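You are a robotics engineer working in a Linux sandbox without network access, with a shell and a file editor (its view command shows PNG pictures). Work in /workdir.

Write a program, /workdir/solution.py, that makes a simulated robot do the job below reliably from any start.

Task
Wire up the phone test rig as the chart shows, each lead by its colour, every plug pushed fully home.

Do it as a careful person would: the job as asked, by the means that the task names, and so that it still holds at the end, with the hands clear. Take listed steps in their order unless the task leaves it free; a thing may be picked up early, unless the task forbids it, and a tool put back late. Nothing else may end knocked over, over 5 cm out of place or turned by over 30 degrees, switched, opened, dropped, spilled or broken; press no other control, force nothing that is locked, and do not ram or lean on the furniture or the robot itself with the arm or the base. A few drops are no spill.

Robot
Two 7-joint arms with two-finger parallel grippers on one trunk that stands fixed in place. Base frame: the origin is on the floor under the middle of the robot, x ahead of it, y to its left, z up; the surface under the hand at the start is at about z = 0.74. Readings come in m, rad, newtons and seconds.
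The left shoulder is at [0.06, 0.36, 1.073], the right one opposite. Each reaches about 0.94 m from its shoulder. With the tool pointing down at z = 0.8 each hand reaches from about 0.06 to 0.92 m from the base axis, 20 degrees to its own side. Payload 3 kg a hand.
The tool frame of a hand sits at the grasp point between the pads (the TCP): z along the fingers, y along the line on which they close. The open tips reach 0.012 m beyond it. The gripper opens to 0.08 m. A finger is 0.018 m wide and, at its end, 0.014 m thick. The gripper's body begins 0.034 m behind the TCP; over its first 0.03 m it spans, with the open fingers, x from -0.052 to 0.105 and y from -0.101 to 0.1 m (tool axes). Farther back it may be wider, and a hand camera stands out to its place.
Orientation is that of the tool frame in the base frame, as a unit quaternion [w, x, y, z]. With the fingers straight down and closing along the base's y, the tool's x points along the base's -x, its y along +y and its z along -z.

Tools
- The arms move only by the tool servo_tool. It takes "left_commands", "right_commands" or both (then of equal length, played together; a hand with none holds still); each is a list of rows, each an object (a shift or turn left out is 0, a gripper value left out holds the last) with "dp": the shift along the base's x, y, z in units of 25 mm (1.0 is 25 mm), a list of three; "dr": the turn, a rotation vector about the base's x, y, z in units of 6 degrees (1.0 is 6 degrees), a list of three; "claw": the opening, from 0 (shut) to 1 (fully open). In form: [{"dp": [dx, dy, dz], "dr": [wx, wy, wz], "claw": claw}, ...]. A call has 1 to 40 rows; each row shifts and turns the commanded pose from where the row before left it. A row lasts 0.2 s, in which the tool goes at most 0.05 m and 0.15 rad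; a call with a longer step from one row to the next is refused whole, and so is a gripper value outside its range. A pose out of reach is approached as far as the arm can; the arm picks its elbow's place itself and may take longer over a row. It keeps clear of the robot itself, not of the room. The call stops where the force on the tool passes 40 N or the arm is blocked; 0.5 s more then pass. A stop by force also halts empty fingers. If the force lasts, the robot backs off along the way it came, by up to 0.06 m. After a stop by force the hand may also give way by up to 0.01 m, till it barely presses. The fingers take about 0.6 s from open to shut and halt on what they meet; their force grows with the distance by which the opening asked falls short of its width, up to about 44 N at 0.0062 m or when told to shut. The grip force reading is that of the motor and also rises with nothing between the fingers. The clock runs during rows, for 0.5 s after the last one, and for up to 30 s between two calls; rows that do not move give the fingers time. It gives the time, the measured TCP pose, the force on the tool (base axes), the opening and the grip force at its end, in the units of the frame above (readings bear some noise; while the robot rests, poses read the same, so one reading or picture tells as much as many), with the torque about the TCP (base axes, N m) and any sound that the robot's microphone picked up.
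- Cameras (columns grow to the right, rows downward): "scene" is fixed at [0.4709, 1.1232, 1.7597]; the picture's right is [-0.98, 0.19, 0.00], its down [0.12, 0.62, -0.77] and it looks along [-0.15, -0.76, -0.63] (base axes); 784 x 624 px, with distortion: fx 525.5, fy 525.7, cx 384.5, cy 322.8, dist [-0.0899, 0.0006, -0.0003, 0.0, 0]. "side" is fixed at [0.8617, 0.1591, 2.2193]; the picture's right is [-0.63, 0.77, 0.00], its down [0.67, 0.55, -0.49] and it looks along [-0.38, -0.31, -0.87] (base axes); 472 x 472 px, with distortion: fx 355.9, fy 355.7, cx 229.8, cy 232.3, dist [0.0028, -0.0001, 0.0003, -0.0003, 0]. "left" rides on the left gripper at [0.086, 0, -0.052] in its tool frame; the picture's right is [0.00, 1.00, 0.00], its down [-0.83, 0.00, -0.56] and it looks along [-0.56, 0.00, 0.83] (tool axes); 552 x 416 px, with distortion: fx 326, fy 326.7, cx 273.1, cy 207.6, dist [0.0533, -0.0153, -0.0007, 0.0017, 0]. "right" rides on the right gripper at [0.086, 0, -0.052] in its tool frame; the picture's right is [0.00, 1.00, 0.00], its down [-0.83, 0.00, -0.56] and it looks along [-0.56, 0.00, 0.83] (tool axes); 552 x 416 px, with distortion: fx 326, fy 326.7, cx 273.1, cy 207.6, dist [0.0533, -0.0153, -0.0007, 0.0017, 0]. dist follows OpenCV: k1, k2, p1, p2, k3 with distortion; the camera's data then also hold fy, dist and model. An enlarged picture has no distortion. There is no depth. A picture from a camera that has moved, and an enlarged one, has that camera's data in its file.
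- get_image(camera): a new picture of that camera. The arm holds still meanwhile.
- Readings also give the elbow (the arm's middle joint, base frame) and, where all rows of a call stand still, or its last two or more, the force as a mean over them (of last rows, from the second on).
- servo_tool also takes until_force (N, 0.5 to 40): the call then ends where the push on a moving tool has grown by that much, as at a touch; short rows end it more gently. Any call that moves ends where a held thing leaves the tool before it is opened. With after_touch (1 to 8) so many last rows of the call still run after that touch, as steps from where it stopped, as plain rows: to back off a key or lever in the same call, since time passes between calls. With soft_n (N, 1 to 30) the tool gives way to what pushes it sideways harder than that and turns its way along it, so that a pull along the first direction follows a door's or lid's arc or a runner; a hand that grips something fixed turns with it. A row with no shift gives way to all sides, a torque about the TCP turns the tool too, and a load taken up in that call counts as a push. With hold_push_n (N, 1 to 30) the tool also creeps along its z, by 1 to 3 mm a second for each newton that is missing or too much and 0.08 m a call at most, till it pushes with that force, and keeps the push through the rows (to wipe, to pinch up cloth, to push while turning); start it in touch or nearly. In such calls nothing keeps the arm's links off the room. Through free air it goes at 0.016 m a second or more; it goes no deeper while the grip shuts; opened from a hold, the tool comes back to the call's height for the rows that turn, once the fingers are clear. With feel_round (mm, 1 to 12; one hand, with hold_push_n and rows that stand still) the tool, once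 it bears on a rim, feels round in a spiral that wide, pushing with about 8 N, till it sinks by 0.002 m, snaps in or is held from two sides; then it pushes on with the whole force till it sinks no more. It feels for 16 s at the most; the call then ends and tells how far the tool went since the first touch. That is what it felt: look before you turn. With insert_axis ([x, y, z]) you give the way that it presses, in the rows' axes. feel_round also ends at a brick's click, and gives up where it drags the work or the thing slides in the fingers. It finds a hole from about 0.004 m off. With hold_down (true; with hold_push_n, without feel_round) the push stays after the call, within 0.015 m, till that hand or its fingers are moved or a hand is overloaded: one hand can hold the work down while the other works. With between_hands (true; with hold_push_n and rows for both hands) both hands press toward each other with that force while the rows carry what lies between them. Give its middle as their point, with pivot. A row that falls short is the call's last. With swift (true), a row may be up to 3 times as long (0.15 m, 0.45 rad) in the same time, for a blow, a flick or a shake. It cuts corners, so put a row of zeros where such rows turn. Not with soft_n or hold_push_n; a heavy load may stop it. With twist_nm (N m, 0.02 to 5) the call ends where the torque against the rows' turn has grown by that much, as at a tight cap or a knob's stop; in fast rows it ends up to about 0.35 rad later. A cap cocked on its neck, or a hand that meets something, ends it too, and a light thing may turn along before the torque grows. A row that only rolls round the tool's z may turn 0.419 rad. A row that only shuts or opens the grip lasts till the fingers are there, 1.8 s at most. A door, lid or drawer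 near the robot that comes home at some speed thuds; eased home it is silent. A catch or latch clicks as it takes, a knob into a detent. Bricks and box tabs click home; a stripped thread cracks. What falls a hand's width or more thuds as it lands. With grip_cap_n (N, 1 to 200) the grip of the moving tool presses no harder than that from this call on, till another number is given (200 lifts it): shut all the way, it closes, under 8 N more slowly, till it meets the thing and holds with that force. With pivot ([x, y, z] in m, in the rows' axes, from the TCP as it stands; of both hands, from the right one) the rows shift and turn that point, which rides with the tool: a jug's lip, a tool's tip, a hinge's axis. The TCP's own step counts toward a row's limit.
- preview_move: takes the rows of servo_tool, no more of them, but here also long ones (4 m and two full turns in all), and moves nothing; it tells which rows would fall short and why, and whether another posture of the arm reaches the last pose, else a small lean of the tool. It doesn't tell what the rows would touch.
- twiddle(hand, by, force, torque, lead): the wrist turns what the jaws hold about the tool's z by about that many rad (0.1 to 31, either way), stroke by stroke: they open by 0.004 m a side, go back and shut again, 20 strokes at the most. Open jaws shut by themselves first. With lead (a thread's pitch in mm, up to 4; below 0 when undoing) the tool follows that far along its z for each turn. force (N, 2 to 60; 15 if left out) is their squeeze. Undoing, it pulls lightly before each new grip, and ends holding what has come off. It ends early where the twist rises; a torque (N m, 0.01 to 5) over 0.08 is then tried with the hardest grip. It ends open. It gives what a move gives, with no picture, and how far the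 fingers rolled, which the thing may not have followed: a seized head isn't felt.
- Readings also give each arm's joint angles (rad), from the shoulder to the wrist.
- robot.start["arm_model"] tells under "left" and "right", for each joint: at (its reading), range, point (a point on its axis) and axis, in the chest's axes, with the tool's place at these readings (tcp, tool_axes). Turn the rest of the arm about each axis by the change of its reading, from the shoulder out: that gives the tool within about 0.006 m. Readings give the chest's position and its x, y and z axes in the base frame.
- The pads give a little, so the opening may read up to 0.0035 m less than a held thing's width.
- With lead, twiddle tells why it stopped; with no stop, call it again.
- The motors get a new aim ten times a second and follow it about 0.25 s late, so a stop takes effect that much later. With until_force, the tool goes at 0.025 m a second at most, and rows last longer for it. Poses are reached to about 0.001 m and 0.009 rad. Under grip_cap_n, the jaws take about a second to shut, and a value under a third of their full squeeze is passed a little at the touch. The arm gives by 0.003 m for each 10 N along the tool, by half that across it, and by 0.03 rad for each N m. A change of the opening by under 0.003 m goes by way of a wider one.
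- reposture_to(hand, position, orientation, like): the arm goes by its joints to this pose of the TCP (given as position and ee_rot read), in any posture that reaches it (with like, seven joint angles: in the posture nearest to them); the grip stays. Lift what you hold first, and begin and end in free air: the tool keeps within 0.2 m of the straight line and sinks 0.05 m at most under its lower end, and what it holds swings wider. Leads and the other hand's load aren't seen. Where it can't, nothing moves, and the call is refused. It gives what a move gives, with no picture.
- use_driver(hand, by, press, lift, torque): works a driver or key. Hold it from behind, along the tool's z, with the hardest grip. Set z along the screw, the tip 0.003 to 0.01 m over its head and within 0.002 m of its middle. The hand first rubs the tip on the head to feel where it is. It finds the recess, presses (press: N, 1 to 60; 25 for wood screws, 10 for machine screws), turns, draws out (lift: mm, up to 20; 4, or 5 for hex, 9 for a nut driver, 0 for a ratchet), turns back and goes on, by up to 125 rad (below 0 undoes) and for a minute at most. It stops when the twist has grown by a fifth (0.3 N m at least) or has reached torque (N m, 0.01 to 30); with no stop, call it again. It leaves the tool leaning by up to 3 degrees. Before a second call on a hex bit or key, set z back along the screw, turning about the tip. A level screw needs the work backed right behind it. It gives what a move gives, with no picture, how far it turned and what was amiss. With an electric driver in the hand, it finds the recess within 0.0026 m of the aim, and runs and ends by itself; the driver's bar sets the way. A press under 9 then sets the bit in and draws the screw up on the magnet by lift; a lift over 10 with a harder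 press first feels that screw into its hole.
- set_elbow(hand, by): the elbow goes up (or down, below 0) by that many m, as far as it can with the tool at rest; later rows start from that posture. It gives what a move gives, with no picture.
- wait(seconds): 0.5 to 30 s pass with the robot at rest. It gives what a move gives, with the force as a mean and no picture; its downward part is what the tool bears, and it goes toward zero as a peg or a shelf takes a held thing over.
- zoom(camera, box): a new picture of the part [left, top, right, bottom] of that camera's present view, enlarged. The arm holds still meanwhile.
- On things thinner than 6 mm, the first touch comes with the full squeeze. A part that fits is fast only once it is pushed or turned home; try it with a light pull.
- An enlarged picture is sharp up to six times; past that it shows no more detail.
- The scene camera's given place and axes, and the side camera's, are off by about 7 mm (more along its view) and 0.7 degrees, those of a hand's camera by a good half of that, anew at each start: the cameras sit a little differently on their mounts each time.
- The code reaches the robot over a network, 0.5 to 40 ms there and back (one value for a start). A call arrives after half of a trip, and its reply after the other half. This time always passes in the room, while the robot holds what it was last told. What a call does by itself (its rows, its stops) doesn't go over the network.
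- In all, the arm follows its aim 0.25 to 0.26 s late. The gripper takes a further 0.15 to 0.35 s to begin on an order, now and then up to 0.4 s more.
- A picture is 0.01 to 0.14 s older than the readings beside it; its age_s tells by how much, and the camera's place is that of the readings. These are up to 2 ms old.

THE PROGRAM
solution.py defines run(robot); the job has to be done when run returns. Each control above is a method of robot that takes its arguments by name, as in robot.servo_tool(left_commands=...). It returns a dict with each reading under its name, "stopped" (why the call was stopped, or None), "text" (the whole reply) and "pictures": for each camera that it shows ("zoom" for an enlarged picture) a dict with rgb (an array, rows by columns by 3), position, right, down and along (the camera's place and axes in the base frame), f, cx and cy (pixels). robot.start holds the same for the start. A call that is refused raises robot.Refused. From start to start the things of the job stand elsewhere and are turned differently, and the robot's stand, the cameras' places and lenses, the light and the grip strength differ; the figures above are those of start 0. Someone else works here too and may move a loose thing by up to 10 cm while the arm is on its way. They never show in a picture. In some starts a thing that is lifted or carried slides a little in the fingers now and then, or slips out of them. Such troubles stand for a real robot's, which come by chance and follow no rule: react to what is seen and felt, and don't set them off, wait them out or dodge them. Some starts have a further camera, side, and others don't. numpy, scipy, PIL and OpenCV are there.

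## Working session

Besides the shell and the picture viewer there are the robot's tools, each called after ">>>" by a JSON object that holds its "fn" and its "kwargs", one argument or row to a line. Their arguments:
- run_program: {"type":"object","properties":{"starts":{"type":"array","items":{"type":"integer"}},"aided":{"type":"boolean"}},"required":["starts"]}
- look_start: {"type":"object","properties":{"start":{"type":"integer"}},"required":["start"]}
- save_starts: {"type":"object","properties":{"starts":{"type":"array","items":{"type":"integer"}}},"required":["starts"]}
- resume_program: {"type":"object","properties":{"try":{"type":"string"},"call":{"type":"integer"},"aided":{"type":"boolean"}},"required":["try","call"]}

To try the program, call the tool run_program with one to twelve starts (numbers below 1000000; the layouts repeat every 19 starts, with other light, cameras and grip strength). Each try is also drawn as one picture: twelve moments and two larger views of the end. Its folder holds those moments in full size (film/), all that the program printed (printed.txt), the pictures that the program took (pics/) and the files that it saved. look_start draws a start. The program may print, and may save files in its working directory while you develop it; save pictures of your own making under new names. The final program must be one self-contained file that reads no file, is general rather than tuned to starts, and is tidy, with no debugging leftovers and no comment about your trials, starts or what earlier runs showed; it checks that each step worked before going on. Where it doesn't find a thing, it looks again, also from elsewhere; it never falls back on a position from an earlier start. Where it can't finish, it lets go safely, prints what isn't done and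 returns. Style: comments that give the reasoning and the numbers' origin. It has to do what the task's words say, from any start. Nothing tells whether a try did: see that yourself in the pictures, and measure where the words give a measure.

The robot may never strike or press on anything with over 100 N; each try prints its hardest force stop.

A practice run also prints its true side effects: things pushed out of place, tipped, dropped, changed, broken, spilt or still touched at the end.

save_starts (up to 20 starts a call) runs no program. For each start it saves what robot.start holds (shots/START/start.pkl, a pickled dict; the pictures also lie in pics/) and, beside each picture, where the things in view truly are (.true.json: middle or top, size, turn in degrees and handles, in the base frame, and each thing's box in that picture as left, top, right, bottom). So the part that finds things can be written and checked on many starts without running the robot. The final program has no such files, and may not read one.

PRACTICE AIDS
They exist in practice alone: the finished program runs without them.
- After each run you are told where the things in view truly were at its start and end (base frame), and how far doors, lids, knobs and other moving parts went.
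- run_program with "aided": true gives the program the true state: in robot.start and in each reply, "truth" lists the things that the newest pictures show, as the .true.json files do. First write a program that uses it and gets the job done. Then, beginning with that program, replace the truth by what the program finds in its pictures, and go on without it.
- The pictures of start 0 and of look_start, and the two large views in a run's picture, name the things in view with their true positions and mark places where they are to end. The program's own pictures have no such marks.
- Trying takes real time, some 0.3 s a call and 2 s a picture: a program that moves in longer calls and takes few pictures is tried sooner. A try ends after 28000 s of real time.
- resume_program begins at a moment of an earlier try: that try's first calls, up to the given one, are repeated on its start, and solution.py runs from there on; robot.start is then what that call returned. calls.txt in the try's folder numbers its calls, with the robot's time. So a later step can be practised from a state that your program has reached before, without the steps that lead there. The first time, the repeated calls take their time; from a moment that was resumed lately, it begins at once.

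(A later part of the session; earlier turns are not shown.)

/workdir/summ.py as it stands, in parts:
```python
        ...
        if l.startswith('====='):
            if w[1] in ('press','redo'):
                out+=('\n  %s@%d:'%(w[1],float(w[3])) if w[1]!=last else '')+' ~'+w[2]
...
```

```bash
cd /workdir; sed -n 262,312p src/g_job.py; cat src/e_grip.py
```

```text
            raise Blocked(f"the {colour} cable cannot be reached")
        # Shut to half the cable's thickness the fingers hold it well and do not wedge on it.
        self.grip_at(pull.start, PINCH_OPENING, shut=0.0012, pace=0.002)
        log('PINCH', self.arms.width(self.hand), self.arms.pose(self.hand).p[2] - pull.start.p[2])  #DBG
        if self.arms.width(self.hand) < 0.002:
            raise Trouble(f"the fingers missed the {colour} cable")
        self.stuck.discard(colour)
        self.sightings[colour] = pull.spot[1]
        try:
            self.carry(pull.start.shifted(0.012 * Z), pull.end.shifted(0.01 * Z))
        finally:
            self.feel_to(self.at_height(pull.end.p[2] + 0.003))
        self.let_go()

    def dig_out(self, colour):
        """Follow a lead from its plugged end to where it disappears, and pull on that end."""
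        if not self.used_sockets(colour):
            raise Trouble(f"no {colour} plug was seen")
        socket = self.used_sockets(colour)[0]
        y = socket.place[1]
        for _ in range(2):      # the second look is from between the two ends
            bench = self.overview(y, socket.place[1])
            cable = bench.cable(colour, self.as_seen(socket, bench), CABLE_LENGTH + 0.05)[::-1] + (0, 0, np.pi)
            y = (socket.place[1] + cable[0, 1]) / 2
        self.pull_clear(colour, bench, Plug(cable[0, :2], cable[0, 2] + np.pi, socket.kind, 0), cable)

    # ----- plugging in -----

    def holds(self, kind):
        # The pads give, so the opening reads about 0.7 mm less than the plug's width.
        return abs(self.arms.width(self.hand) + 0.0007 - KINDS[kind].width) < 0.0017

    def insertion_pose(self, socket, held):
        """The tool with its plug home, or None; if the hand needs the room, the plug may slope a little."""
        home = Pose(socket.place + self.drift[self.hand] * (0, 1, 1))
        boxes = obstacles([other for other in self.used_sockets() if other is not socket])
        for slope in np.radians([0, -3, 3, -6, 6]):
            tool = home @ Pose(r=turned(slope * Y)) @ Pose(-BODY_LENGTH / 2 * X) @ held.inverse()
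            if tool.r[0, 2] < np.sin(np.radians(42)) and clearance(tool, KINDS[socket.kind].width, boxes) > 0.0005:
                return tool
        return None

    def push_home(self, socket, held, force, feel):
        """Push till the plug sinks no more. Returns whether it snapped in, and how far it is off."""
        arms = self.arms
        heard = len(arms.sounds)
        arms.servo({self.hand: [{}] * 3}, hold_push_n=force, feel_round=feel, insert_axis=list(arms.frame.r[:, 0]))
        off = (arms.pose(self.hand) @ held).apply(BODY_LENGTH / 2 * X) - socket.place
        log('INSERT', socket.name, self.hand, force, 'off', (off * 1e3).round(1), 'drift', (self.drift[self.hand] * 1e3).round(1), arms.sounds[heard:], arms.reading['time'])  #DBG
        return "snap" in arms.sounds[heard:], off

# ---------------------------------------------------------------------------------------------
# Where the hand fits
# ---------------------------------------------------------------------------------------------

def prism(outline, half_width):
    """Points, 6 mm apart, on a part with this outline in the tool's x-z plane."""
    sides = [np.linspace(a, b, int(np.hypot(*np.subtract(a, b)) / 0.006) + 2)
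             for a, b in zip(outline, outline[1:])]
    across = np.linspace(-half_width, half_width, int(half_width / 0.003) + 2)
    return np.array([(x, y, z) for x, z in np.vstack(sides) for y in across])


HAND_SHAPE = np.vstack([
    prism([(-0.021, -0.1), (-0.021, -0.034), (0.021, -0.034), (0.021, -0.1)], 0.103),   # body
    prism([(-0.052, -0.081), (-0.052, -0.043), (-0.029, -0.043)], 0.016),               # box on its back
    prism([(0.021, -0.082), (0.072, -0.063), (0.095, -0.048), (0.108, -0.069)], 0.016)])  # camera


def hand_shape(opening):
    """Points on the hand in its own frame; the fingers thicken to 27 mm toward the body."""
    finger = np.array([(x, opening / 2 + share * np.interp(-z, (0.01, 0.03), (FINGER_THICKNESS, 0.027)), z)
                       for x in (-FINGER_HALF_WIDTH, 0, FINGER_HALF_WIDTH) for share in (0, 0.5, 1)
                       for z in np.linspace(-0.034, FINGER_REACH, 9)])
    return np.vstack([HAND_SHAPE, finger, finger * (1, -1, 1)])


def obstacles(plugged):
    """Boxes round all that is rigid: the cases, the fixture's clamp and the plugs in sockets."""
    low, high = CASES["FIXTURE"]
    boxes = [*CASES.values(), (low + (0.04, 0.03, 0), high + (0, -0.03, 0.013))]
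    for socket in plugged:
        half = np.array([0, KINDS[socket.kind].width, KINDS[socket.kind].height]) / 2
        boxes.append((socket.place - half - (BODY_LENGTH + BOOT_LENGTH) * X, socket.place + half))
    return np.array(boxes)


def clearance(tool, opening, boxes):
    points = tool.apply(hand_shape(opening))[:, None]
    return np.maximum(boxes[:, 0] - points, points - boxes[:, 1]).max(-1).min()


LOW_GAP, HIGH_GAP = 0.001, 0.0042       # under the fingertips; a cable is 3.5 mm thick


def grip_pose(place, heading, tilt, gap=LOW_GAP):
    """The tool with its fingertips centred on `place` and their lowest edge `gap` over the bench."""
    rotation = camera_ahead(heading, tilt)
    tips = np.array([*place, gap + FINGER_HALF_WIDTH * abs(np.sin(tilt))])
    return Pose(tips - FINGER_REACH * rotation[:, 2], rotation)


def lying(plug):
    """The pose of a plug that lies flat: x along it toward the tip, z up."""
    return Pose([*plug.place, KINDS[plug.kind].height / 2], turned(plug.heading * Z))


class Workspace:
    """The poses that one hand can take over the bench near `place`, clear of the `boxes`."""

    def __init__(self, arms, hand, place, boxes, least_span):
        self.arms, self.hand, self.boxes, self.least_span = arms, hand, boxes, least_span
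        # From the arm's joint ranges, with the elbow out: the farther inward it reaches, the more.
        self.inward_turn = min(np.radians(58) + 1.2 * arms.inward(hand, [*place, 0]), 1.7)

    def turns_to(self, heading):
        return -self.inward_turn <= SIDE[self.hand] * wrist_turn(self.hand, heading) <= np.pi

    def grip_pose(self, place, heading, opening, tilts, gap=LOW_GAP):
        """The grip pose at the first of these tilts (degrees) with room to come down to it, or None."""
        for tilt in np.radians(tilts):
            tool = grip_pose(place, heading, tilt, gap)
            if self.arms.span(self.hand, tool) > self.least_span and all(
                    clearance(tool.shifted(rise * Z), opening, self.boxes) > 0.0025 for rise in (0, 0.015, 0.03)):
                return tool
        return None


def crowding(bench, clutter, spots, opening, margin=0.0, at_edge=0.05, lying=1.0):
    """How much is in the way of the fingers at these (x, y, heading) spots.

    A lying cable that comes between the fingers is caught there and counts about 10 times
    `lying`; under a finger's outer edge it counts `at_edge` times that. A finger cannot get
    past what stands higher.
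    """
    reach = opening / 2 + FINGER_THICKNESS + 0.001
    points = patch((-0.011 - margin, 0.011 + margin), (0, reach + margin), 0.001 + margin / 10)
    weights = lying * np.interp(np.abs(points[:, 1]), (opening / 2 + margin, reach + margin), (1, at_edge))
    things, high, _ = np.moveaxis(bench.at(clutter, placed(spots, points)), -1, 0)
    return (things * weights + high).mean(1) * 130


Grip = namedtuple("Grip", "cost tool opening facing")       # facing: the plug's heading once gripped


def plan_grip(plug, bench, clutter, space):
    """The best way to take a plug by its body, or None."""
    options, width = [], KINDS[plug.kind].width
    for skew, back, room, turn in product(np.radians([0, 10, -10, 20, -20, 32, -32]),
                                          (0.002, -0.002, 0.006, 0.010), (0.0045, 0.0025), (0, np.pi)):
        facing, place = plug.heading + skew, plug.place - back * toward(plug.heading)
        # The hand is turned round only where the wrist cannot follow the plug.
        if space.turns_to(facing + turn) and not (turn and space.turns_to(facing)):
            # The closing pads turn a skewed plug straight, if they have room for its corners.
            opening = width + 2 * room + 0.02 * abs(np.sin(skew))
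            cost = 4 * abs(skew) + 150 * abs(back - 0.002) + 250 * (0.0045 - room) + 0.5 * turn
            # Held a little higher, the fingers close over a cable alongside, but not over one across.
            across = bench.at(clutter, placed([*place, plug.heading], patch((-0.016, 0.016), (0, width / 2 - 0.001))))
            for gap, lying, extra in ((LOW_GAP, 1, 0), (HIGH_GAP, 0.15, 2 + 100 * across[..., 0].mean())):
                options.append((cost + extra + crowding(bench, clutter, [*place, facing], opening, lying=lying)[0],
                                place, facing, opening, turn, gap))
    for cost, place, facing, opening, turn, gap in sorted(options, key=lambda option: option[0]):
        # A tilt of 20 degrees carries the camera over the tallest case with some to spare.
        if tool := space.grip_pose(place, facing + turn, opening, (0,) if turn else (20, 28, 35, 10, 0, -10, -20), gap):
            plan_grip.gap = gap  #DBG
            return Grip(cost, tool, opening, facing)
    return None


PINCH_OPENING = 0.013
PULLS = np.array(list(product(np.radians(np.arange(-100, 101, 20)), np.arange(0.03, 0.15, 0.012))))
Pull = namedtuple("Pull", "cost start end spot")


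def plan_pull(course, bench, clutter, space, anchor, dice):
    """Where to pinch a cable, and where to draw it to, so that its plug trails into the clear.

    `anchor` is where the lead's other end is plugged in, if it is. `dice(n)` gives random costs.
    """
    def pinch_pose(place, heading, gap):
        return space.grip_pose(place, heading, PINCH_OPENING, (0, 15, 25, 35, -10, -20), gap)

    covered, _, moored = bench.at(clutter, bench.apparent(course[None, :, :3]))[0].T
    # A loose lead that lies across this one is dragged along, and the two tangle.
    dragged = np.maximum.accumulate(ramp(covered - moored, 0.4, 0.8))
    options, (bends, lengths), plug = [], PULLS.T, course[0, :2]
    for i in range(6, min(len(course) - 2, 50)):    # from just behind the boot to 30 cm from the plug
        if covered[i - 1:i + 2].mean() > 0.5:
            continue
        place, (height, sure), run = course[i, :2], course[i, 2:], course[i + 2, :3] - course[i - 2, :3]
        away = np.arctan2(run[1], run[0])
        # A raised cable is taken 8 mm up the pads, clear of those that lie. The middle of a lying
        # one is only 2 mm up, so for it the fingers go down till they touch the bench.
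        gap, lying = (max(height - 0.008, HIGH_GAP), 0.15) if height > 0.009 else (-0.001, 1)
        own = np.delete(course, np.s_[i - 4:i + 5], 0)
        fouled = ((np.abs(offsets_from(Plug(place, away, None, 0), own[:, :2])) < (0.012, 0.024)).all(1) & (own[:, 2] > gap)).any()
        ends = place + lengths[:, None] * toward(away + bends)
        # The cable first runs half straight; then the plug trails after the hand.
        trail = (i * TRACE_STEP + np.linalg.norm(place - plug)) / 2
        distances, facings = np.hypot(*(plug - ends).T), np.arctan2(*(plug - ends).T[::-1])
        spots = ends + np.minimum(distances, trail)[:, None] * toward(facings)
        room = -spots[:, 0] - 0.07 - 0.05 * np.abs(np.sin(facings))        # for the hand before the cases
        # On their way the fingers would hook any plugged lead that they cross.
        hooked = bench.at(clutter, np.linspace(place, ends, 15))[..., 2].max(0)
        # Once let go the cable springs and swings the plug aside, so the spot gets a wide margin.
        costs = (1.5 * crowding(bench, clutter, [*place, away], PINCH_OPENING, 0.0015, 1, lying)[0]
                 + 10 * fouled + 7 * hooked + 8 * dragged[i] + 5 * (1 - sure) + 5 * unit(run)[2] ** 2
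                 + crowding(bench, clutter, np.column_stack([spots, facings]), 0.02, 0.01)
                 + 0.1 * i + np.abs(bends) + 12 * lengths + facings ** 2 + dice(1) + dice(len(PULLS))
                 + 300 * np.maximum(0, [-room, -0.2 - spots[:, 0]]).sum(0) + 6 * ramp(trail - distances, -0.025, 0))
        possible = (BENCH_EDGE[0] + 0.04 < ends[:, 0]) & (ends[:, 0] < -0.07) & (ends[:, 1] < BENCH_EDGE[1] - 0.04)
        if anchor is not None:
            possible &= np.linalg.norm(ends - anchor[:2], axis=1) < CABLE_LENGTH + 0.045 - i * TRACE_STEP
        options += [(costs[k], place, away, gap, ends[k], bends[k], spots[k]) for k in np.argsort(costs) if possible[k]][:5]
    for cost, place, away, gap, end, bend, spot in sorted(options, key=lambda option: option[0]):
        # The hand may face either way along the cable, and turns with it as far as it can.
        for heading in filter(space.turns_to, sorted(wrap(away + np.array([0, np.pi])), key=abs)):
            last = next(filter(space.turns_to, heading + bend * np.linspace(1, 0, 6)))
            if (start := pinch_pose(place, heading, gap)) and (finish := pinch_pose(end, last, LOW_GAP)):
                return Pull(cost, start, finish, spot)
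    return None


def hanging_loop(sockets):
    """Where a lead comes to lie with both its plugs in: about a parabola out from their boots."""
    left, right = (socket.place[1] for socket in sockets)
    depth = np.sqrt(max((0.45 * CABLE_LENGTH) ** 2 - (left - right) ** 2 / 4, 0))
    return np.column_stack([-BODY_LENGTH - BOOT_LENGTH - depth * (1 - np.linspace(-1, 1, 80) ** 2),
                            np.linspace(left, right, 80)])


def covers(line, plug):
    """0..1: how surely a cable that is to lie along `line` will be in the way of gripping `plug`."""
    return ramp(-np.linalg.norm(line - plug.place, axis=1).min(), -0.03, -0.012)
```

```bash
cd /workdir; cat src/d_find.py
```

```text
# ---------------------------------------------------------------------------------------------
# Fitting a plug's outline to a picture
# ---------------------------------------------------------------------------------------------

FINGER_REACH, FINGER_HALF_WIDTH, FINGER_THICKNESS = 0.012, 0.009, 0.014     # from the data sheet


def trials_round(guess, reach, counts):
    return guess + np.array(list(product(*map(np.linspace, -np.array(reach), reach, counts))))


def search(score, trials, steps):
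    """The best of the `trials`, refined within one of their `steps`, and its score."""
    results = []
    for guess in trials[np.argsort(-score(trials))[:5]]:
        for reach in (np.array(steps), np.array(steps) / 3):
            finer = trials_round(guess, reach, (5, 5, 5))
            scores = score(finer)
            guess = finer[scores.argmax()]
        results.append((guess, float(scores.max())))
    return max(results, key=lambda result: result[1])


def placed(trials, points):
    """The plane `points` as each (x, y, angle) trial moves them: trials x points x 2."""
    x, y, angle = np.atleast_2d(trials).T[..., None]
    c, s = np.cos(angle), np.sin(angle)
    return np.stack([x + c * points[:, 0] - s * points[:, 1], y + s * points[:, 0] + c * points[:, 1]], -1)


def patch(u_range, v_range, step=0.001):
    """Points that evenly fill a rectangle and its mirror image about the u axis."""
    u, v = (np.arange(a + step / 2, b, step) for a, b in (u_range, v_range))
    return np.array(list(product(u, np.r_[v, -v])))


def plug_outline(kind, from_side):
    """Points on a plug's outline, their normals, and how far each edge reaches in depth."""
    width, height, tip, inner = KINDS[kind]
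    order = -1 if from_side else 1
    body, body_depth = np.array([width, height])[::order] / 2 - (0, 0.002)      # edges rounded by 2 mm
    # The tips are 1 mm slimmer all round than the outlines printed on their sockets.
    metal, metal_depth = np.array(inner)[::order] - 0.001 if len(inner) == 2 else (inner[0] - 0.001, 0)
    end = BODY_LENGTH / 2
    edges = [((0.002 - end, body), (end - 0.002, body), body_depth),
             ((end, body - 0.001), (end, min(metal + 0.001, body - 0.002)), body_depth),
             ((end + 0.001, metal), (end + tip - 0.002, metal), metal_depth),
             ((end + tip, metal / 2), (end + tip, 0), 0),
             ((-end, min(0.0042, body - 0.001)), (-end, body - 0.0005), body_depth),
             ((-end - BOOT_LENGTH, 0.0025), (-end - 0.001, 0.0032), 0)]
    rows = []
    for a, b, depth in edges:
        run = np.subtract(b, a)
        # Few edges run crosswise, and they alone fix the plug lengthwise: sample them densely.
        count = 2 + int(np.linalg.norm(run) / (0.0015 if run[0] else 0.0005))
        rows += [(*point, *(unit(run)[::-1] * (-1, 1)), depth) for point in np.linspace(a, b, count)]
    rows = np.vstack([rows, np.array(rows) * (1, -1, 1, -1, 1)])
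    return rows[:, :2], rows[:, 2:4], rows[:, 4]


class Sheet:
    """A rectangle of the plane z = 0 of `plane`, squared up from a view."""

    def __init__(self, view, plane, low, high, step):
        self.step, self.corner = step, np.array(high)
        self.eye = plane.inverse().apply(view.pose.p)
        points = grid([*high, 0], -step * X, -step * Y, *(np.subtract(high, low) / step).astype(int))
        self.points, self.places = points[..., :2], plane.apply(points)
        self.rgb = rgb = view.sample(view.rgb, self.places)
        self.seen = view.shows(self.places)
        self.plain = ramp((rgb.min(2) + 12) / (rgb.max(2) + 12), 0.62, 0.78)       # 1 where colourless
        self.cover = {colour: hue_match(rgb, colour) for colour in HUES}

    def at(self, image, points):
        pixels = ((self.corner - points) / self.step).astype(np.float32)
        return cv2.remap(image.astype(np.float32, copy=False), pixels[..., 1], pixels[..., 0], cv2.INTER_LINEAR)

    def finger_crossings(self, view, tool, axis, levels):
        """Where the lines of sight cross planes of the tool frame, square to one of its axes."""
        eye = tool.inverse().apply(view.pose.p)
        rays = tool.inverse().apply(self.places) - eye
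        return [eye + rays * ((level - eye[axis]) / rays[..., axis, None]) for level in levels]

    def outline_scorer(self, kind, colour, from_side=False):
        """A function that rates (x, y, angle) trials: about 0.8 for a plug in plain sight."""
        points, normals, depths = plug_outline(kind, from_side)
        plastic = points[:, 0] <= BODY_LENGTH / 2
        layers = np.dstack([blurred(np.log(self.rgb + 25), 0.0003 / self.step), self.cover[colour]])
        plain, seen = self.plain.astype(np.float32), self.seen.astype(np.float32)
        gap = 0.0005 + self.step / 2
        faint = 0.06 if colour == "white" else 0.12      # contrast that earns half the marks

        def score(trials):
            spots, outward = placed(trials, points), placed(trials * (0, 0, 1), normals)
            # Seen at a slant, a body looks wider by its depth.
            slant = np.abs(((spots - self.eye[:2]) * outward).sum(-1) / self.eye[2])
            within, beyond = (spots + (slant * depths + side)[..., None] * outward for side in (-gap, gap))
            inside = self.at(layers, within)
            change = inside - self.at(layers, beyond)
            contrast = np.linalg.norm(change[..., :3], axis=-1)
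            # Any edge counts, however faint, if the plug's own stuff lies inside it.
            merit = np.where(plastic, inside[..., 3], self.at(plain, within)) * contrast / (contrast + faint) - 0.25
            if colour != "white" or not from_side:      # from there the bench may look just as white
                merit += 0.5 * plastic * change[..., 3]
            # A stray cable makes one edge; a plug makes both.
            one, other = np.split(merit * self.at(seen, spots), 2, axis=1)
            return (0.5 * np.minimum(one, other) + 0.25 * (one + other)).mean(1)

        return score


def side_scorer(view, tool, expected, kind, colour):
    """A function that rates a held plug's shifts and turn from `expected`, by a side view."""
    sheet = Sheet(view, tool @ expected @ Pose(r=turned(np.pi / 2 * X)), (-0.055, -0.03), (0.055, 0.03), 0.0002)
    near = np.sign(tool.inverse().apply(view.pose.p)[1]) * (KINDS[kind].width / 2 + np.array([0, FINGER_THICKNESS]))
    finger = np.any([(np.abs(hits[..., 0]) < FINGER_HALF_WIDTH + 0.001) & (hits[..., 2] < FINGER_REACH)
                     for hits in sheet.finger_crossings(view, tool, 1, near)], 0)
    sheet.seen &= ~finger
    # Black and white are judged against the white finger in the same light.
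    shade = sheet.rgb.max(2) / np.median(sheet.rgb.max(2)[finger])
    sheet.cover.update(black=sheet.plain * ramp(-shade, -0.6, -0.4), white=sheet.plain * ramp(shade, 0.4, 0.6))
    side_scorer.sheet = sheet  #DBG
    return sheet.outline_scorer(kind, colour, from_side=True)


def measure_hold(scorers, expected):
    """A held plug's pose in the tool frame, and how well its outline fits the side views.

    The flat pads fix all but its two shifts and its turn in their plane.
    """
    tips = expected.inverse().apply((FINGER_REACH - 0.001) * Z + np.outer((-1, 0, 1), FINGER_HALF_WIDTH * X))[:, ::2]

    def score(trials):
        # In doubt the plug is where it was gripped, and it cannot hang more than 3 mm below the tips.
        x, z, angle = trials.T[..., None]
        lowest = ((tips[:, 1] - z) * np.cos(angle) - (tips[:, 0] - x) * np.sin(angle)).min(1)
        return (np.mean([scorer(trials) for scorer in scorers], 0) - 0.2 * ramp(lowest, 0.003, 0.006)
                - 0.04 * np.linalg.norm(trials / (0.012, 0.006, 0.35), axis=1))

    fit, quality = search(score, trials_round(0, (0.016, 0.008, 0.56), (33, 21, 17)), (0.001, 0.0008, 0.05))
    measure_hold.fit = fit  #DBG
    return expected @ Pose([fit[0], 0, fit[1]], turned(-fit[2] * Y)), quality


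def cable_on_fingers(view, tool):
    """Whether a cable hangs on the ledge behind a pad, in a view of the hand's own shut fingers.

    The two pads then show as one even, dark patch, 16 mm wide and narrower at the ledge, between
    two white strips. Any cable breaks that evenness: even a black one is a third darker.
    """
    z = np.arange(-0.012, 0.007, 0.0005)[:, None, None]
    y = np.interp(z, (-0.012, -0.006), (0.0042, 0.006)) * np.r_[np.linspace(-1, 1, 25), -1.72, 1.72][:, None]
    shades, uneven = np.log(blurred(cv2.medianBlur(view.rgb, 5), 1.5) + 10), []
    for dy, dz in product(np.linspace(-0.003, 0.003, 13), repeat=2):      # so near, the camera's aim is a little off
        found = view.sample(shades, tool.apply(FINGER_HALF_WIDTH * X + (y + dy) * Y + (z + dz) * Z))
        uneven.append(max(np.ptp(found[:, :-2], axis=1).max(), np.ptp(found[-18:, -2:], axis=1).max() / 3))
    cable_on_fingers.values = min(uneven)  #DBG
    return min(uneven) > 0.25


# ---------------------------------------------------------------------------------------------
# Finding leads on the bench
# ---------------------------------------------------------------------------------------------

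Plug = namedtuple("Plug", "place heading kind score")       # place: the middle of its body, (x, y)
PLUG_LEVEL = 0.005      # a lying plug's middle is 3.5 to 6 mm above the bench
PLUG_SCORE = 0.25       # a half-covered plug scores about 0.3, a piece of cable under 0.2
TRACE_STEP = 0.006
BENCH_EDGE = (-0.325, 0.125)    # 1 cm inside its near edge and its left edge
BRACKETS = [np.array([-0.011, (low[1] + high[1]) / 2]) for low, high in CASES.values()]


def toward(heading):
    return np.stack([np.cos(heading), np.sin(heading)], -1)


def offsets_from(plug, points):
    """How far `points` lie along a plug and across it."""
    return (points - plug.place) @ turned(plug.heading * Z)[:2, :2]


def overlap(a, b):
    return (np.abs(offsets_from(b, a.place)) < (0.022, 0.008)).all()


class BenchMap(Sheet):
    """The bench round `centre`, with a 0..1 map of where each colour of lead covers it."""

    def __init__(self, view, tool, opening, centre, reach, step, level=PLUG_LEVEL):
        super().__init__(view, Pose(level * Z), (max(centre[0] - reach, BENCH_EDGE[0]), centre[1] - reach),
                         (min(centre[0] + reach, 0.0), centre[1] + reach), step)
        # The fingers' near and far faces, with some room to spare.
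        for hits in self.finger_crossings(view, tool, 0, (0.011, -0.013)):
            self.seen &= (hits[..., 2] > 0.014) | (np.abs(hits[..., 1]) < opening / 2 - 0.007)
        self.seen &= self.points[..., 1] < BENCH_EDGE[1]
        self.level = level
        grey, bare = self.rgb.mean(2), self.seen & (self.plain > 0.99)
        bare &= np.abs(grey / self.bench_light(grey, bare) - 1) < 0.15
        shade = grey / self.bench_light(grey, bare)
        # Black plastic shows under half the bench's brightness, but for its glossy top, which is
        # filled in. White plastic shows a quarter more; so do the cases' metal brackets.
        metal = np.any([(np.abs(self.points - place) < 0.0135).all(-1) for place in BRACKETS], 0)
        self.cover.update(black=self.plain * ramp(-shade, -0.6, -0.42), white=self.plain * ramp(shade, 1.08, 1.24) * ~metal)
        self.cover = {colour: (cover * self.seen).astype(np.float32) for colour, cover in self.cover.items()}
        self.shade = shade  #DBG

    def bench_light(self, grey, bare):
        """The bench's own brightness: a median over 6 cm, too wide for a lead to sway it."""
        size = tuple(int(n * self.step / 0.004) for n in grey.shape[::-1])
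        weight, total = (cv2.resize(image.astype(np.float32), size, interpolation=cv2.INTER_AREA)
                         for image in (bare, bare * grey))
        nearby = blurred(total, 4) / (blurred(weight, 4) + 1e-9)
        coarse = cv2.medianBlur(np.clip(total + (1 - weight) * nearby, 1, 255).astype(np.uint8), 15)
        return cv2.resize(blurred(coarse.astype(np.float32), 1.5), grey.shape[::-1])

    def apparent(self, points):
        """Where points in space show on this map."""
        return self.eye[:2] + (points[..., :2] - self.eye[:2]) / (1 - (points[..., 2:] - self.level) / self.eye[2])

    def likely(self, colour):
        """0..1: where this lead may be. It may also go on unseen under another one."""
        others = np.max([cover for other, cover in self.cover.items() if other != colour], 0)
        return blurred(np.maximum(self.cover[colour], 0.35 * others), 0.001 / self.step)

    def plugs(self, colour, kinds):
        """The plugs of this colour, best match first."""
        own = self.cover[colour]
        if colour == "black":
            disc = cv2.getStructuringElement(cv2.MORPH_ELLIPSE, (2 * int(0.005 / self.step) + 1,) * 2)
            own = cv2.morphologyEx(own, cv2.MORPH_CLOSE, disc)
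        # What lies under another lead may or may not be this one.
        maybe = np.maximum(own, 0.5 * np.max([self.cover[other] for other in HUES if other != colour], 0))
        # Blurred by 3 mm a cable alone stays near 0.5, while a plug's body comes close to 1.
        thick = np.minimum(blurred(own, 0.003 / self.step) + 0.25, blurred(maybe, 0.003 / self.step))
        scorers = {kind: self.outline_scorer(kind, colour) for kind in kinds}
        found = []
        for _ in range(8):
            if thick.max() < 0.55:
                break
            seed = self.points[np.unravel_index(thick.argmax(), thick.shape)]
            thick[np.linalg.norm(self.points - seed, axis=-1) < 0.009] = 0
            plug = self.fit_plug(blurred(maybe, 0.001 / self.step), seed, scorers)
            if plug.score > PLUG_SCORE and not any(overlap(plug, other) for other in found):
                found.append(plug)
                thick[(np.abs(offsets_from(plug, self.points)) < (0.024, KINDS[plug.kind].width / 2 + 0.002)).all(-1)] = 0
        return sorted(found, key=lambda plug: -plug.score)

    def fit_plug(self, cover, seed, scorers):
        """A coloured bar between bare strips gives the plug's axis; its outline gives the rest."""
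        half = np.mean([KINDS[kind].width for kind in scorers]) / 2
        bar, strips = (patch((-0.014, 0.014), across, 0.002) for across in ((0, half), (half + 0.001, half + 0.004)))
        trials = trials_round([*seed, 0], (0.009, 0.009, np.pi / 2), (10, 10, 25))
        merit = self.at(cover, placed(trials, bar)).mean(1) - 0.6 * self.at(cover, placed(trials, strips)).mean(1)
        axis = trials[merit.argmax()]
        near = trials_round(0, (0.009, 0.002, 0.14), (15, 5, 5))
        trials = np.vstack([np.column_stack([placed(axis, near[:, :2])[0], axis[2] + flip + near[:, 2]])
                            for flip in (0, np.pi)])
        fits = {kind: search(score, trials, (0.001, 0.001, 0.05)) for kind, score in scorers.items()}
        kind = max(fits, key=lambda kind: fits[kind][1])
        (x, y, heading), score = fits[kind]
        return Plug(np.array([x, y]), wrap(heading), kind, score)

    def cable(self, colour, plug, length):
        """Follow a lead from the middle of `plug` backward: rows of (x, y, direction)."""
        worth = self.likely(colour) - 0.4
        away = plug.heading + np.pi
        paths = np.array([[[*(plug.place + i * TRACE_STEP * toward(away)), away] for i in range(4)]])
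        totals, best = np.zeros(1), (0, paths[0])
        bends = np.linspace(-0.45, 0.45, 9)     # the cable does not bend tighter than 13 mm
        for _ in range(int(length / TRACE_STEP) - 3):
            last = paths[:, -1:]
            directions = last[..., 2] + bends
            halfway, ends = (last[..., :2] + share * TRACE_STEP * toward(directions) for share in (0.5, 1))
            gains = (totals[:, None] + self.at(worth, halfway) + self.at(worth, ends) - 2 * bends ** 2).ravel()
            steps = np.dstack([ends, directions]).reshape(-1, 3)
            order = np.argsort(-gains)
            _, distinct = np.unique(np.round(steps[order] / (0.002, 0.002, 0.2)), axis=0, return_index=True)
            keep = order[np.sort(distinct)[:150]]
            paths, totals = np.concatenate([paths[keep // len(bends)], steps[keep, None]], 1), gains[keep]
            best = max(best, (totals[0], paths[0]), key=lambda entry: entry[0])
        return best[1]

    def course(self, colour, cable, maps):
        """A traced cable in space, by `maps` from other places: rows of (x, y, z, how sure, 0..1)."""
        heights = np.arange(0.002, 0.09, 0.002)
        eye = self.eye + self.level * Z
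        rays = np.column_stack([cable[:, :2], np.full(len(cable), self.level)]) - eye
        points = eye + rays[:, None] * ((eye[2] - heights) / self.eye[2])[:, None]
        merits = np.mean([bench.at(bench.likely(colour), bench.apparent(points)) for bench in maps], 0)
        # In doubt a cable lies on the bench, and it rises by about 4 mm a step at most.
        gains, jumps = merits - 2 * heights, 0.1 * ((heights[:, None] - heights) / 0.004) ** 2

        def best_before(rows):
            return np.array(list(accumulate(rows[:-1], lambda total, row: (total + row - jumps).max(1), initial=0 * heights)))

        best = np.arange(len(cable)), (best_before(gains) + gains + best_before(gains[::-1])[::-1]).argmax(1)
        return np.column_stack([points[best], ramp(merits[best], 0.3, 0.7)])

    def stroke(self, cable, width):
        pixels = ((self.corner - cable[:, :2]) / self.step)[:, ::-1].round().astype(np.int32)
        return cv2.polylines(np.zeros(self.seen.shape, np.uint8), [pixels], False, 1, int(width / self.step)) > 0

    def clutter(self, colour, plug, cable, hanging, plugged):
        """Three maps of what is in the way of taking `plug`: anything at all, what stands higher
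        than a lying cable, and the leads of the `plugged` colours, which cannot give way.

        `hanging` is the path from this lead's seated plug, which no colour tells from `plug`.
        """
        along, across = np.moveaxis(offsets_from(plug, self.points), -1, 0)
        beside = np.abs(across) - KINDS[plug.kind].width / 2
        itself, body = (np.abs(along - 0.004) < 0.028) & (beside < 0.0025), (np.abs(along) < 0.012) & (beside < -0.001)
        own, covers = itself | self.stroke(cable, 0.009), dict(self.cover)
        # The plug's own shadow passes for black and its metal tip for white.
        for other, mask in (("black", own & ~body), ("white", itself & (along > 0.012)), (colour, own)):
            covers[other] = covers[other] * ~mask
        cores = ramp(blurred(np.max(list(covers.values()), 0), 0.003 / self.step), 0.68, 0.78)
        for path in hanging:
            covers[colour] = np.maximum(covers[colour], itself & self.stroke(path, 0.004))
        things, moored = (np.max([cover * (other in some) for other, cover in covers.items()], 0) for some in (COLOURS, plugged))
        bodies = things * cv2.dilate(cores, np.ones((int(0.009 / self.step),) * 2))
        # From its socket a cable sinks to the bench within 13 cm; till then it shows out of place.
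        raised = ramp(self.points[..., 0], -0.13, -0.05)
        hung = raised * self.at(moored, self.apparent(np.dstack([self.points, PLUG_LEVEL + (SOCKET_Z - PLUG_LEVEL) * raised])))
        return np.dstack([things + 0.15 * ~self.seen, 2.5 * bodies + hung,
                          cv2.dilate(moored, np.ones((int(0.015 / self.step),) * 2))]).astype(np.float32)

    def lying_on(self, colour, plugs):
        """The coloured leads that lie across this one."""
        paths = [self.cable(colour, plug, CABLE_LENGTH / 2)[:, :2] for plug in plugs]
        path = np.hstack([np.linspace(path[:-1], path[1:], 4) for path in paths])
        hidden = self.at(self.cover[colour], path) < 0.3
        return [other for other, cover in self.cover.items() if (self.at(cover, path) * hidden > 0.8).sum() >= 2]
```

```bash
cd /workdir; cat x_lift.py; cat t23.py t26.py t25.py; sed -i "s/if w\[1\] in ('press','redo'):/if w[1] in ('press','redo','lift','drop'):/" summ.py; python3 summ.py 019 '*' all | cut -c1-900
```

```text
def _work(self):
    arms=self.arms
    arms.find_rig()
    S=SOCKETS
    k=int(abs(arms.robot.start['left_position'][0])*1e4)%2
    self.wiring={'white':[S[10],S[15]],'purple':[S[13],S[16]],'orange':[S[14],S[17]]} if k else {'black':[S[0],S[5]],'yellow':[S[3],S[6]],'green':[S[4],S[7]]}
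    order=self.survey(); first=order[0]
    self.wire(order)
    def drop(sock):
        self.hand=self.hand_for(sock.place[1])
        held=grip_pose((-0.002,0),0,np.radians(20)).inverse()@lying(Plug((0,0),0,sock.kind,1))
        self.grip_at(self.insertion_pose(sock,held).shifted(-0.002*X),KINDS[sock.kind].width+0.011)
        del self.plugged[sock.name]
        arms.move({self.hand:[arms.pose(self.hand).shifted(-0.025*X)]},0.005)
        mid=np.mean([s.place[1] for s in self.wiring[first]])
        self.carry_toward(arms.pose(self.hand).shifted([-0.02,0,0.03]),arms.pose(self.hand).shifted([-0.02,1.2*(mid-sock.place[1]),0.03]))
        self.let_go()
        self.sightings[first]=mid
    log('===== drop 0 0')
    drop(self.wiring[first][1]); self.stuck.add(first)
    self.wire(order)
    log('===== drop 0 0')
    drop(self.wiring[first][0]); self.tries[first]=6
    self.wire(order)
    self.inspect()
    self.overview(self.sightings[first],self.sightings[first])
Job.work=_work
from off import *
V=views(sys.argv[1]); ims=[]
for l in V:
    if l.tag.startswith(tuple(sys.argv[2].split(','))):
        im=cv2.resize(cv2.imread(l.f)[...,::-1],(int(sys.argv[3]),int(sys.argv[3])*3//4),interpolation=cv2.INTER_AREA).copy(); cv2.putText(im,l.tag[:24],(2,12),0,.45,(255,255,0),1); ims.append(im)
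save('v/a.png',tile(ims,int(sys.argv[4])))
from off import *
for run in sys.argv[1:]:
  for l in views(run):
    if l.tag.startswith(('exp','fing')):
        v=l.get(); r=cable_on_fingers(v,v.tool); print(l.tag[4:14],int(r),np.round(cable_on_fingers.values,2),end=' | ')
from off import *
V=[l for l in views('018_start0') if l.tag.startswith('exp')]
ims=[]
for k in (0,6,9,12,15,27,28,24,18,10):
    l=V[k]; v=l.get()
    plane=v.tool@Pose(0.009*X,turned(-np.pi/2*Y))
    s=Sheet(v,plane,(-0.022,-0.025),(0.04,0.025),0.0002)
    im=u8(s.rgb*1.3).copy(); cv2.putText(im,l.tag[:14],(2,12),0,.45,(255,255,0),1)
    for z in (0.012,-0.008): cv2.line(im,(0,int((0.04-z)/0.0002)),(20,int((0.04-z)/0.0002)),(0,255,255))
    ims.append(im)
    print(k,l.tag,[int(s.rgb[int((0.04-z)/0.0002),int((0.025-y)/0.0002)].mean()) for z,y in ((0.004,0.005),(0.004,-0.005),(-0.012,0.005),(-0.019,0.0),(0.004,0.012),(-0.014,0.02),(0.02,0.02))])
save('v/a.png',tile(ims,5))
## 019_start0 All 6 plugs are home as the chart shows. E1
  yellow@35: g4.5 OK | g0.7 OK
  green@139: g1.2 OK | g9.8H P4 <shake off> | g2.6H OK
  black@304: g0.1 OK | g3.2H OK
  drop@0: ~0 pop!
  yellow@438: g4.4H P3 <shake off> <shake off> <shake off> <shake off> | g2.6H OK
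  drop@0: ~0 pop!
  yellow@643:
  lift@643: ~FIXTURE_BATT pop! OK
  CHECK SUPPLY - black 0.61 [4.3, -0.2, 1.1]
  CHECK METER V green 0.59 [3.8, -1.5, 0.0]
  CHECK FIXTURE GND black 0.65 [3.3, -1.5, 0.0]
  CHECK FIXTURE TEST green 0.62 [4.2, -0.5, -0.6]
  redo@713: ~SUPPLY_- pop! OK ~METER_V pop! OK ~FIXTURE_GND pop! OK ~FIXTURE_TEST pop! OK
  yellow@850: unseen P19 <stop force tool changed by as much> <shake off> <shake off> <shake off> <shake off> | g14.6H P20 <stop force tool changed by as much> | g21.4 P18 <stop force tool changed by as much> <shake off> | unseen P19 <stop force tool changed by as much> <shake off> <shake off> <shake off> <shake off> | unseen P18 <stop force tool changed by as much> <shake off> <shake off> <shake off> <shake off> | <yellow was not there a closer look> |
  lift@1350: ~FIXTURE_BATT pop! OK
  CHECK SUPPLY - black 0.61 [4.8, -0.2, 0.3]
  CHECK FIXTURE GND black 0.62 [4.0, -0.8, 0.3]
  CHECK FIXTURE TEST green 0.62 [4.3, -0.5, -0.6]
  redo@1430: ~SUPPLY_- pop! OK ~FIXTURE_GND pop! no(-2.5) OK ~FIXTURE_TEST pop! OK
  yellow@1547: g41.0H P20 <stop force tool changed by as much> <shake off> <shake off> | P10 <shake off> <shake off> <shake off> <shake off> | g2.5H OK
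  CHECK SUPPLY - black 0.63 [4.7, -0.5, 0.0]
  CHECK METER COM yellow 0.58 [3.8, 0.2, -1.1]
  CHECK FIXTURE GND black 0.62 [3.7, -0.5, -0.3]
  CHECK FIXTURE BATT yellow 0.6 [3.0, 0.0, 0.0]
  CHECK FIXTURE TEST green 0.6 [4.2, -0.5, -0.6]
## 019_start1 All 6 plugs are home as the chart shows. E1
  black@31: g0.6 OK | g0.7 OK
  green@131: g1.1 OK | g0.7 OK <shake off>
  yellow@235: g6.9 P4 | g41.3 P6 <stop force tool changed by as much> | g50.2H P6 <shake off> <shake off> <shake off> <shake off> | g4.6 OK | g41.7H P3 <shake off> <shake off> <shake off> <shake off> | g2.0 OK
  drop@0: ~0 pop!
  black@667: g19.9H P10 <shake off> | g5.5 OK
  drop@0: ~0 pop!
  black@800:
  lift@800: ~FIXTURE_GND pop! OK
  black@870: g0.2 OK
## 019_start2 All 6 plugs are home as the chart shows. E7
  white@33: g0.2 OK | g0.0 OK
  orange@136: g0.0 OK | g17.3 P2 | g0.1 OK
  purple@245: g0.0 OK | g15.2H P15 <purple cable cannot be reached> | g15.3H P16 pop! <stop force tool changed by as much>
  CHECK FIXTURE USB white 0.7 [-0.8, -1.3, 5.2]
  CHECK PROGRAMMER USB purple -0.08 [-7.0, 3.8, -4.9]
  redo@350: ~FIXTURE_USB pop! OK ~PROGRAMMER_USB <closed 0.0000 m at PROGRAMMER USB>
  purple@400: g0.2 OK | g13.1H P9 <stop force tool changed by as much> | g2.8 OK
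  drop@0: ~0 pop!
  white@543: g14.5H P4 <shake off> <shake off> <shake off> <shake off> | g6.1 <closed 0.0083 m white> <shake off> | g5.1 <closed 0.0087 m white> <shake off> | g4.9 P7 <shake off> <shake off> <shake off> <shake off> | g0.0 <closed 0.0085 m white> | g0.0 P2 |
  lift@969: ~FIXTURE_USB pop! OK
  white@1051: g0.2 <closed 0.0086 m white> | unseen P4 <shake off> <shake off> <shake off> <shake off> | g0.0 <closed 0.0084 m white> | g0.0 <closed 0.0084 m white> | g0.0 P9 | unseen P6 <shake off> <shake off> <shake off> <shake off> |
  lift@1516: ~FIXTURE_USB pop! OK
  white@1599: g0.0 <closed 0.0083 m white> | unseen P5 <shake off> | g1.0 <closed 0.0084 m white> | g0.7 P4 <shake off> <shake off> <shake off> | g0.2 <closed 0.0081 m white> | g0.2 P6 |
  lift@1965: ~FIXTURE_USB pop! OK
  white@2046: unseen P4 40N <shake off> <shake off> <shake off> <shake off> | g0.0 <closed 0.0087 m white> | g0.0 P8 <stop force tool changed by as much> <shake off> | unseen P19 pop!
  CHECK FIXTURE USB white -0.07 [-7.0, 0.0, -7.7]
  redo@2380: ~FIXTURE_USB <closed 0.0000 m at FIXTURE USB>
  white@2397: g1.1 OK | g0.0 no(-7.6) no(-7.6) <white sits badly in> | g1.0 P5 | g0.4 <closed 0.0170 m white> | g0.4 P4 <shake off> | g4.5H OK
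  drop@0: ~0 pop!
  white@2762:
  lift@2762: ~HUB_1 pop! OK
  white@2833: P13 <shake off> | g2.1 <closed 0.0075 m white> | g1.0 P14 <shake off> | unseen P13 | unseen P10 <shake off> <shake off> <shake off> <shake off> | unseen P10 |
  lift@3261: ~HUB_1 pop! OK
  white@3332: <white was not there a closer look> | g1.6 <closed 0.0074 m white> | g1.6 P18 <shake off> <shake off> <shake off> <shake off> | g5.1H OK
  CHECK PROGRAMMER USB purple 0.74 [-1.2, -1.2, 4.0]
## 019_start3 All 6 plugs are home as the chart shows. E1
 <refused>
  orange@30: g0.2 OK | g2.9H OK
  purple@128: g0.3 OK | g1.1 OK
  white@203: g0.1 OK | g0.0 OK
  drop@0: ~0 pop!
  orange@306: g10.5H P9 <stop force tool changed by as much> | g19.4 P14 <stop force tool changed by as much> | g20.0 P17 <stop force tool changed by as much> <shake off> <shake off> <shake off> <shake off> | g0.1 OK
  drop@0: ~0 pop!
  orange@578:
  lift@578: ~HUB_12V pop! OK
  orange@648: g9.8H P16 <stop force tool changed by as much> <shake off> <shake off> <shake off> <shake off> | g9.1H <stop force tool changed by as much> | g9.1H P11 <shake off> <shake off> <shake off> | g9.2H <closed 0.0128 m orange> | g9.2H P17 <stop force tool changed by as much> <shake off> | g8.5H OK
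  CHECK HUB 1 white 0.58 [-4.2, 1.7, -5.2]
```

```bash
cd /workdir; rm -f v/a.png; python3 t26.py 019_start0; echo; python3 t23.py 019_start0 fingers 220 8
```

```text
ers 0 0.16 | ers 0 0.21 | ers 0 0.15 | ers 1 1.12 | ers 0 0.24 | ers 0 0.14 | ers 0 0.18 | ers 0 0.18 | ers 0 0.15 | ers 1 0.37 | ers 1 0.4 | ers 1 0.39 | ers 1 0.4 | ers 0 0.18 | ers 0 0.18 | ers 0 0.17 | ers 0 0.17 | ers 0 0.17 | ers 0 0.16 | ers 0 0.18 | ers 1 0.59 | ers 1 0.71 | ers 1 0.72 | ers 1 0.69 | ers 0 0.2 | ers 1 0.29 | ers 0 0.24 | ers 1 0.48 | ers 1 0.43 | ers 1 0.43 | ers 1 0.43 | ers 1 0.46 | ers 1 0.45 | ers 1 0.48 | ers 1 0.47 | ers 0 0.15 | ers 0 0.16 | ers 0 0.17 | ers 0 0.13 | ers 1 0.25 | ers 0 0.25 | ers 1 1.44 | ers 1 1.33 | ers 1 0.52 | ers 1 0.52 | ers 0 0.2 | 
```

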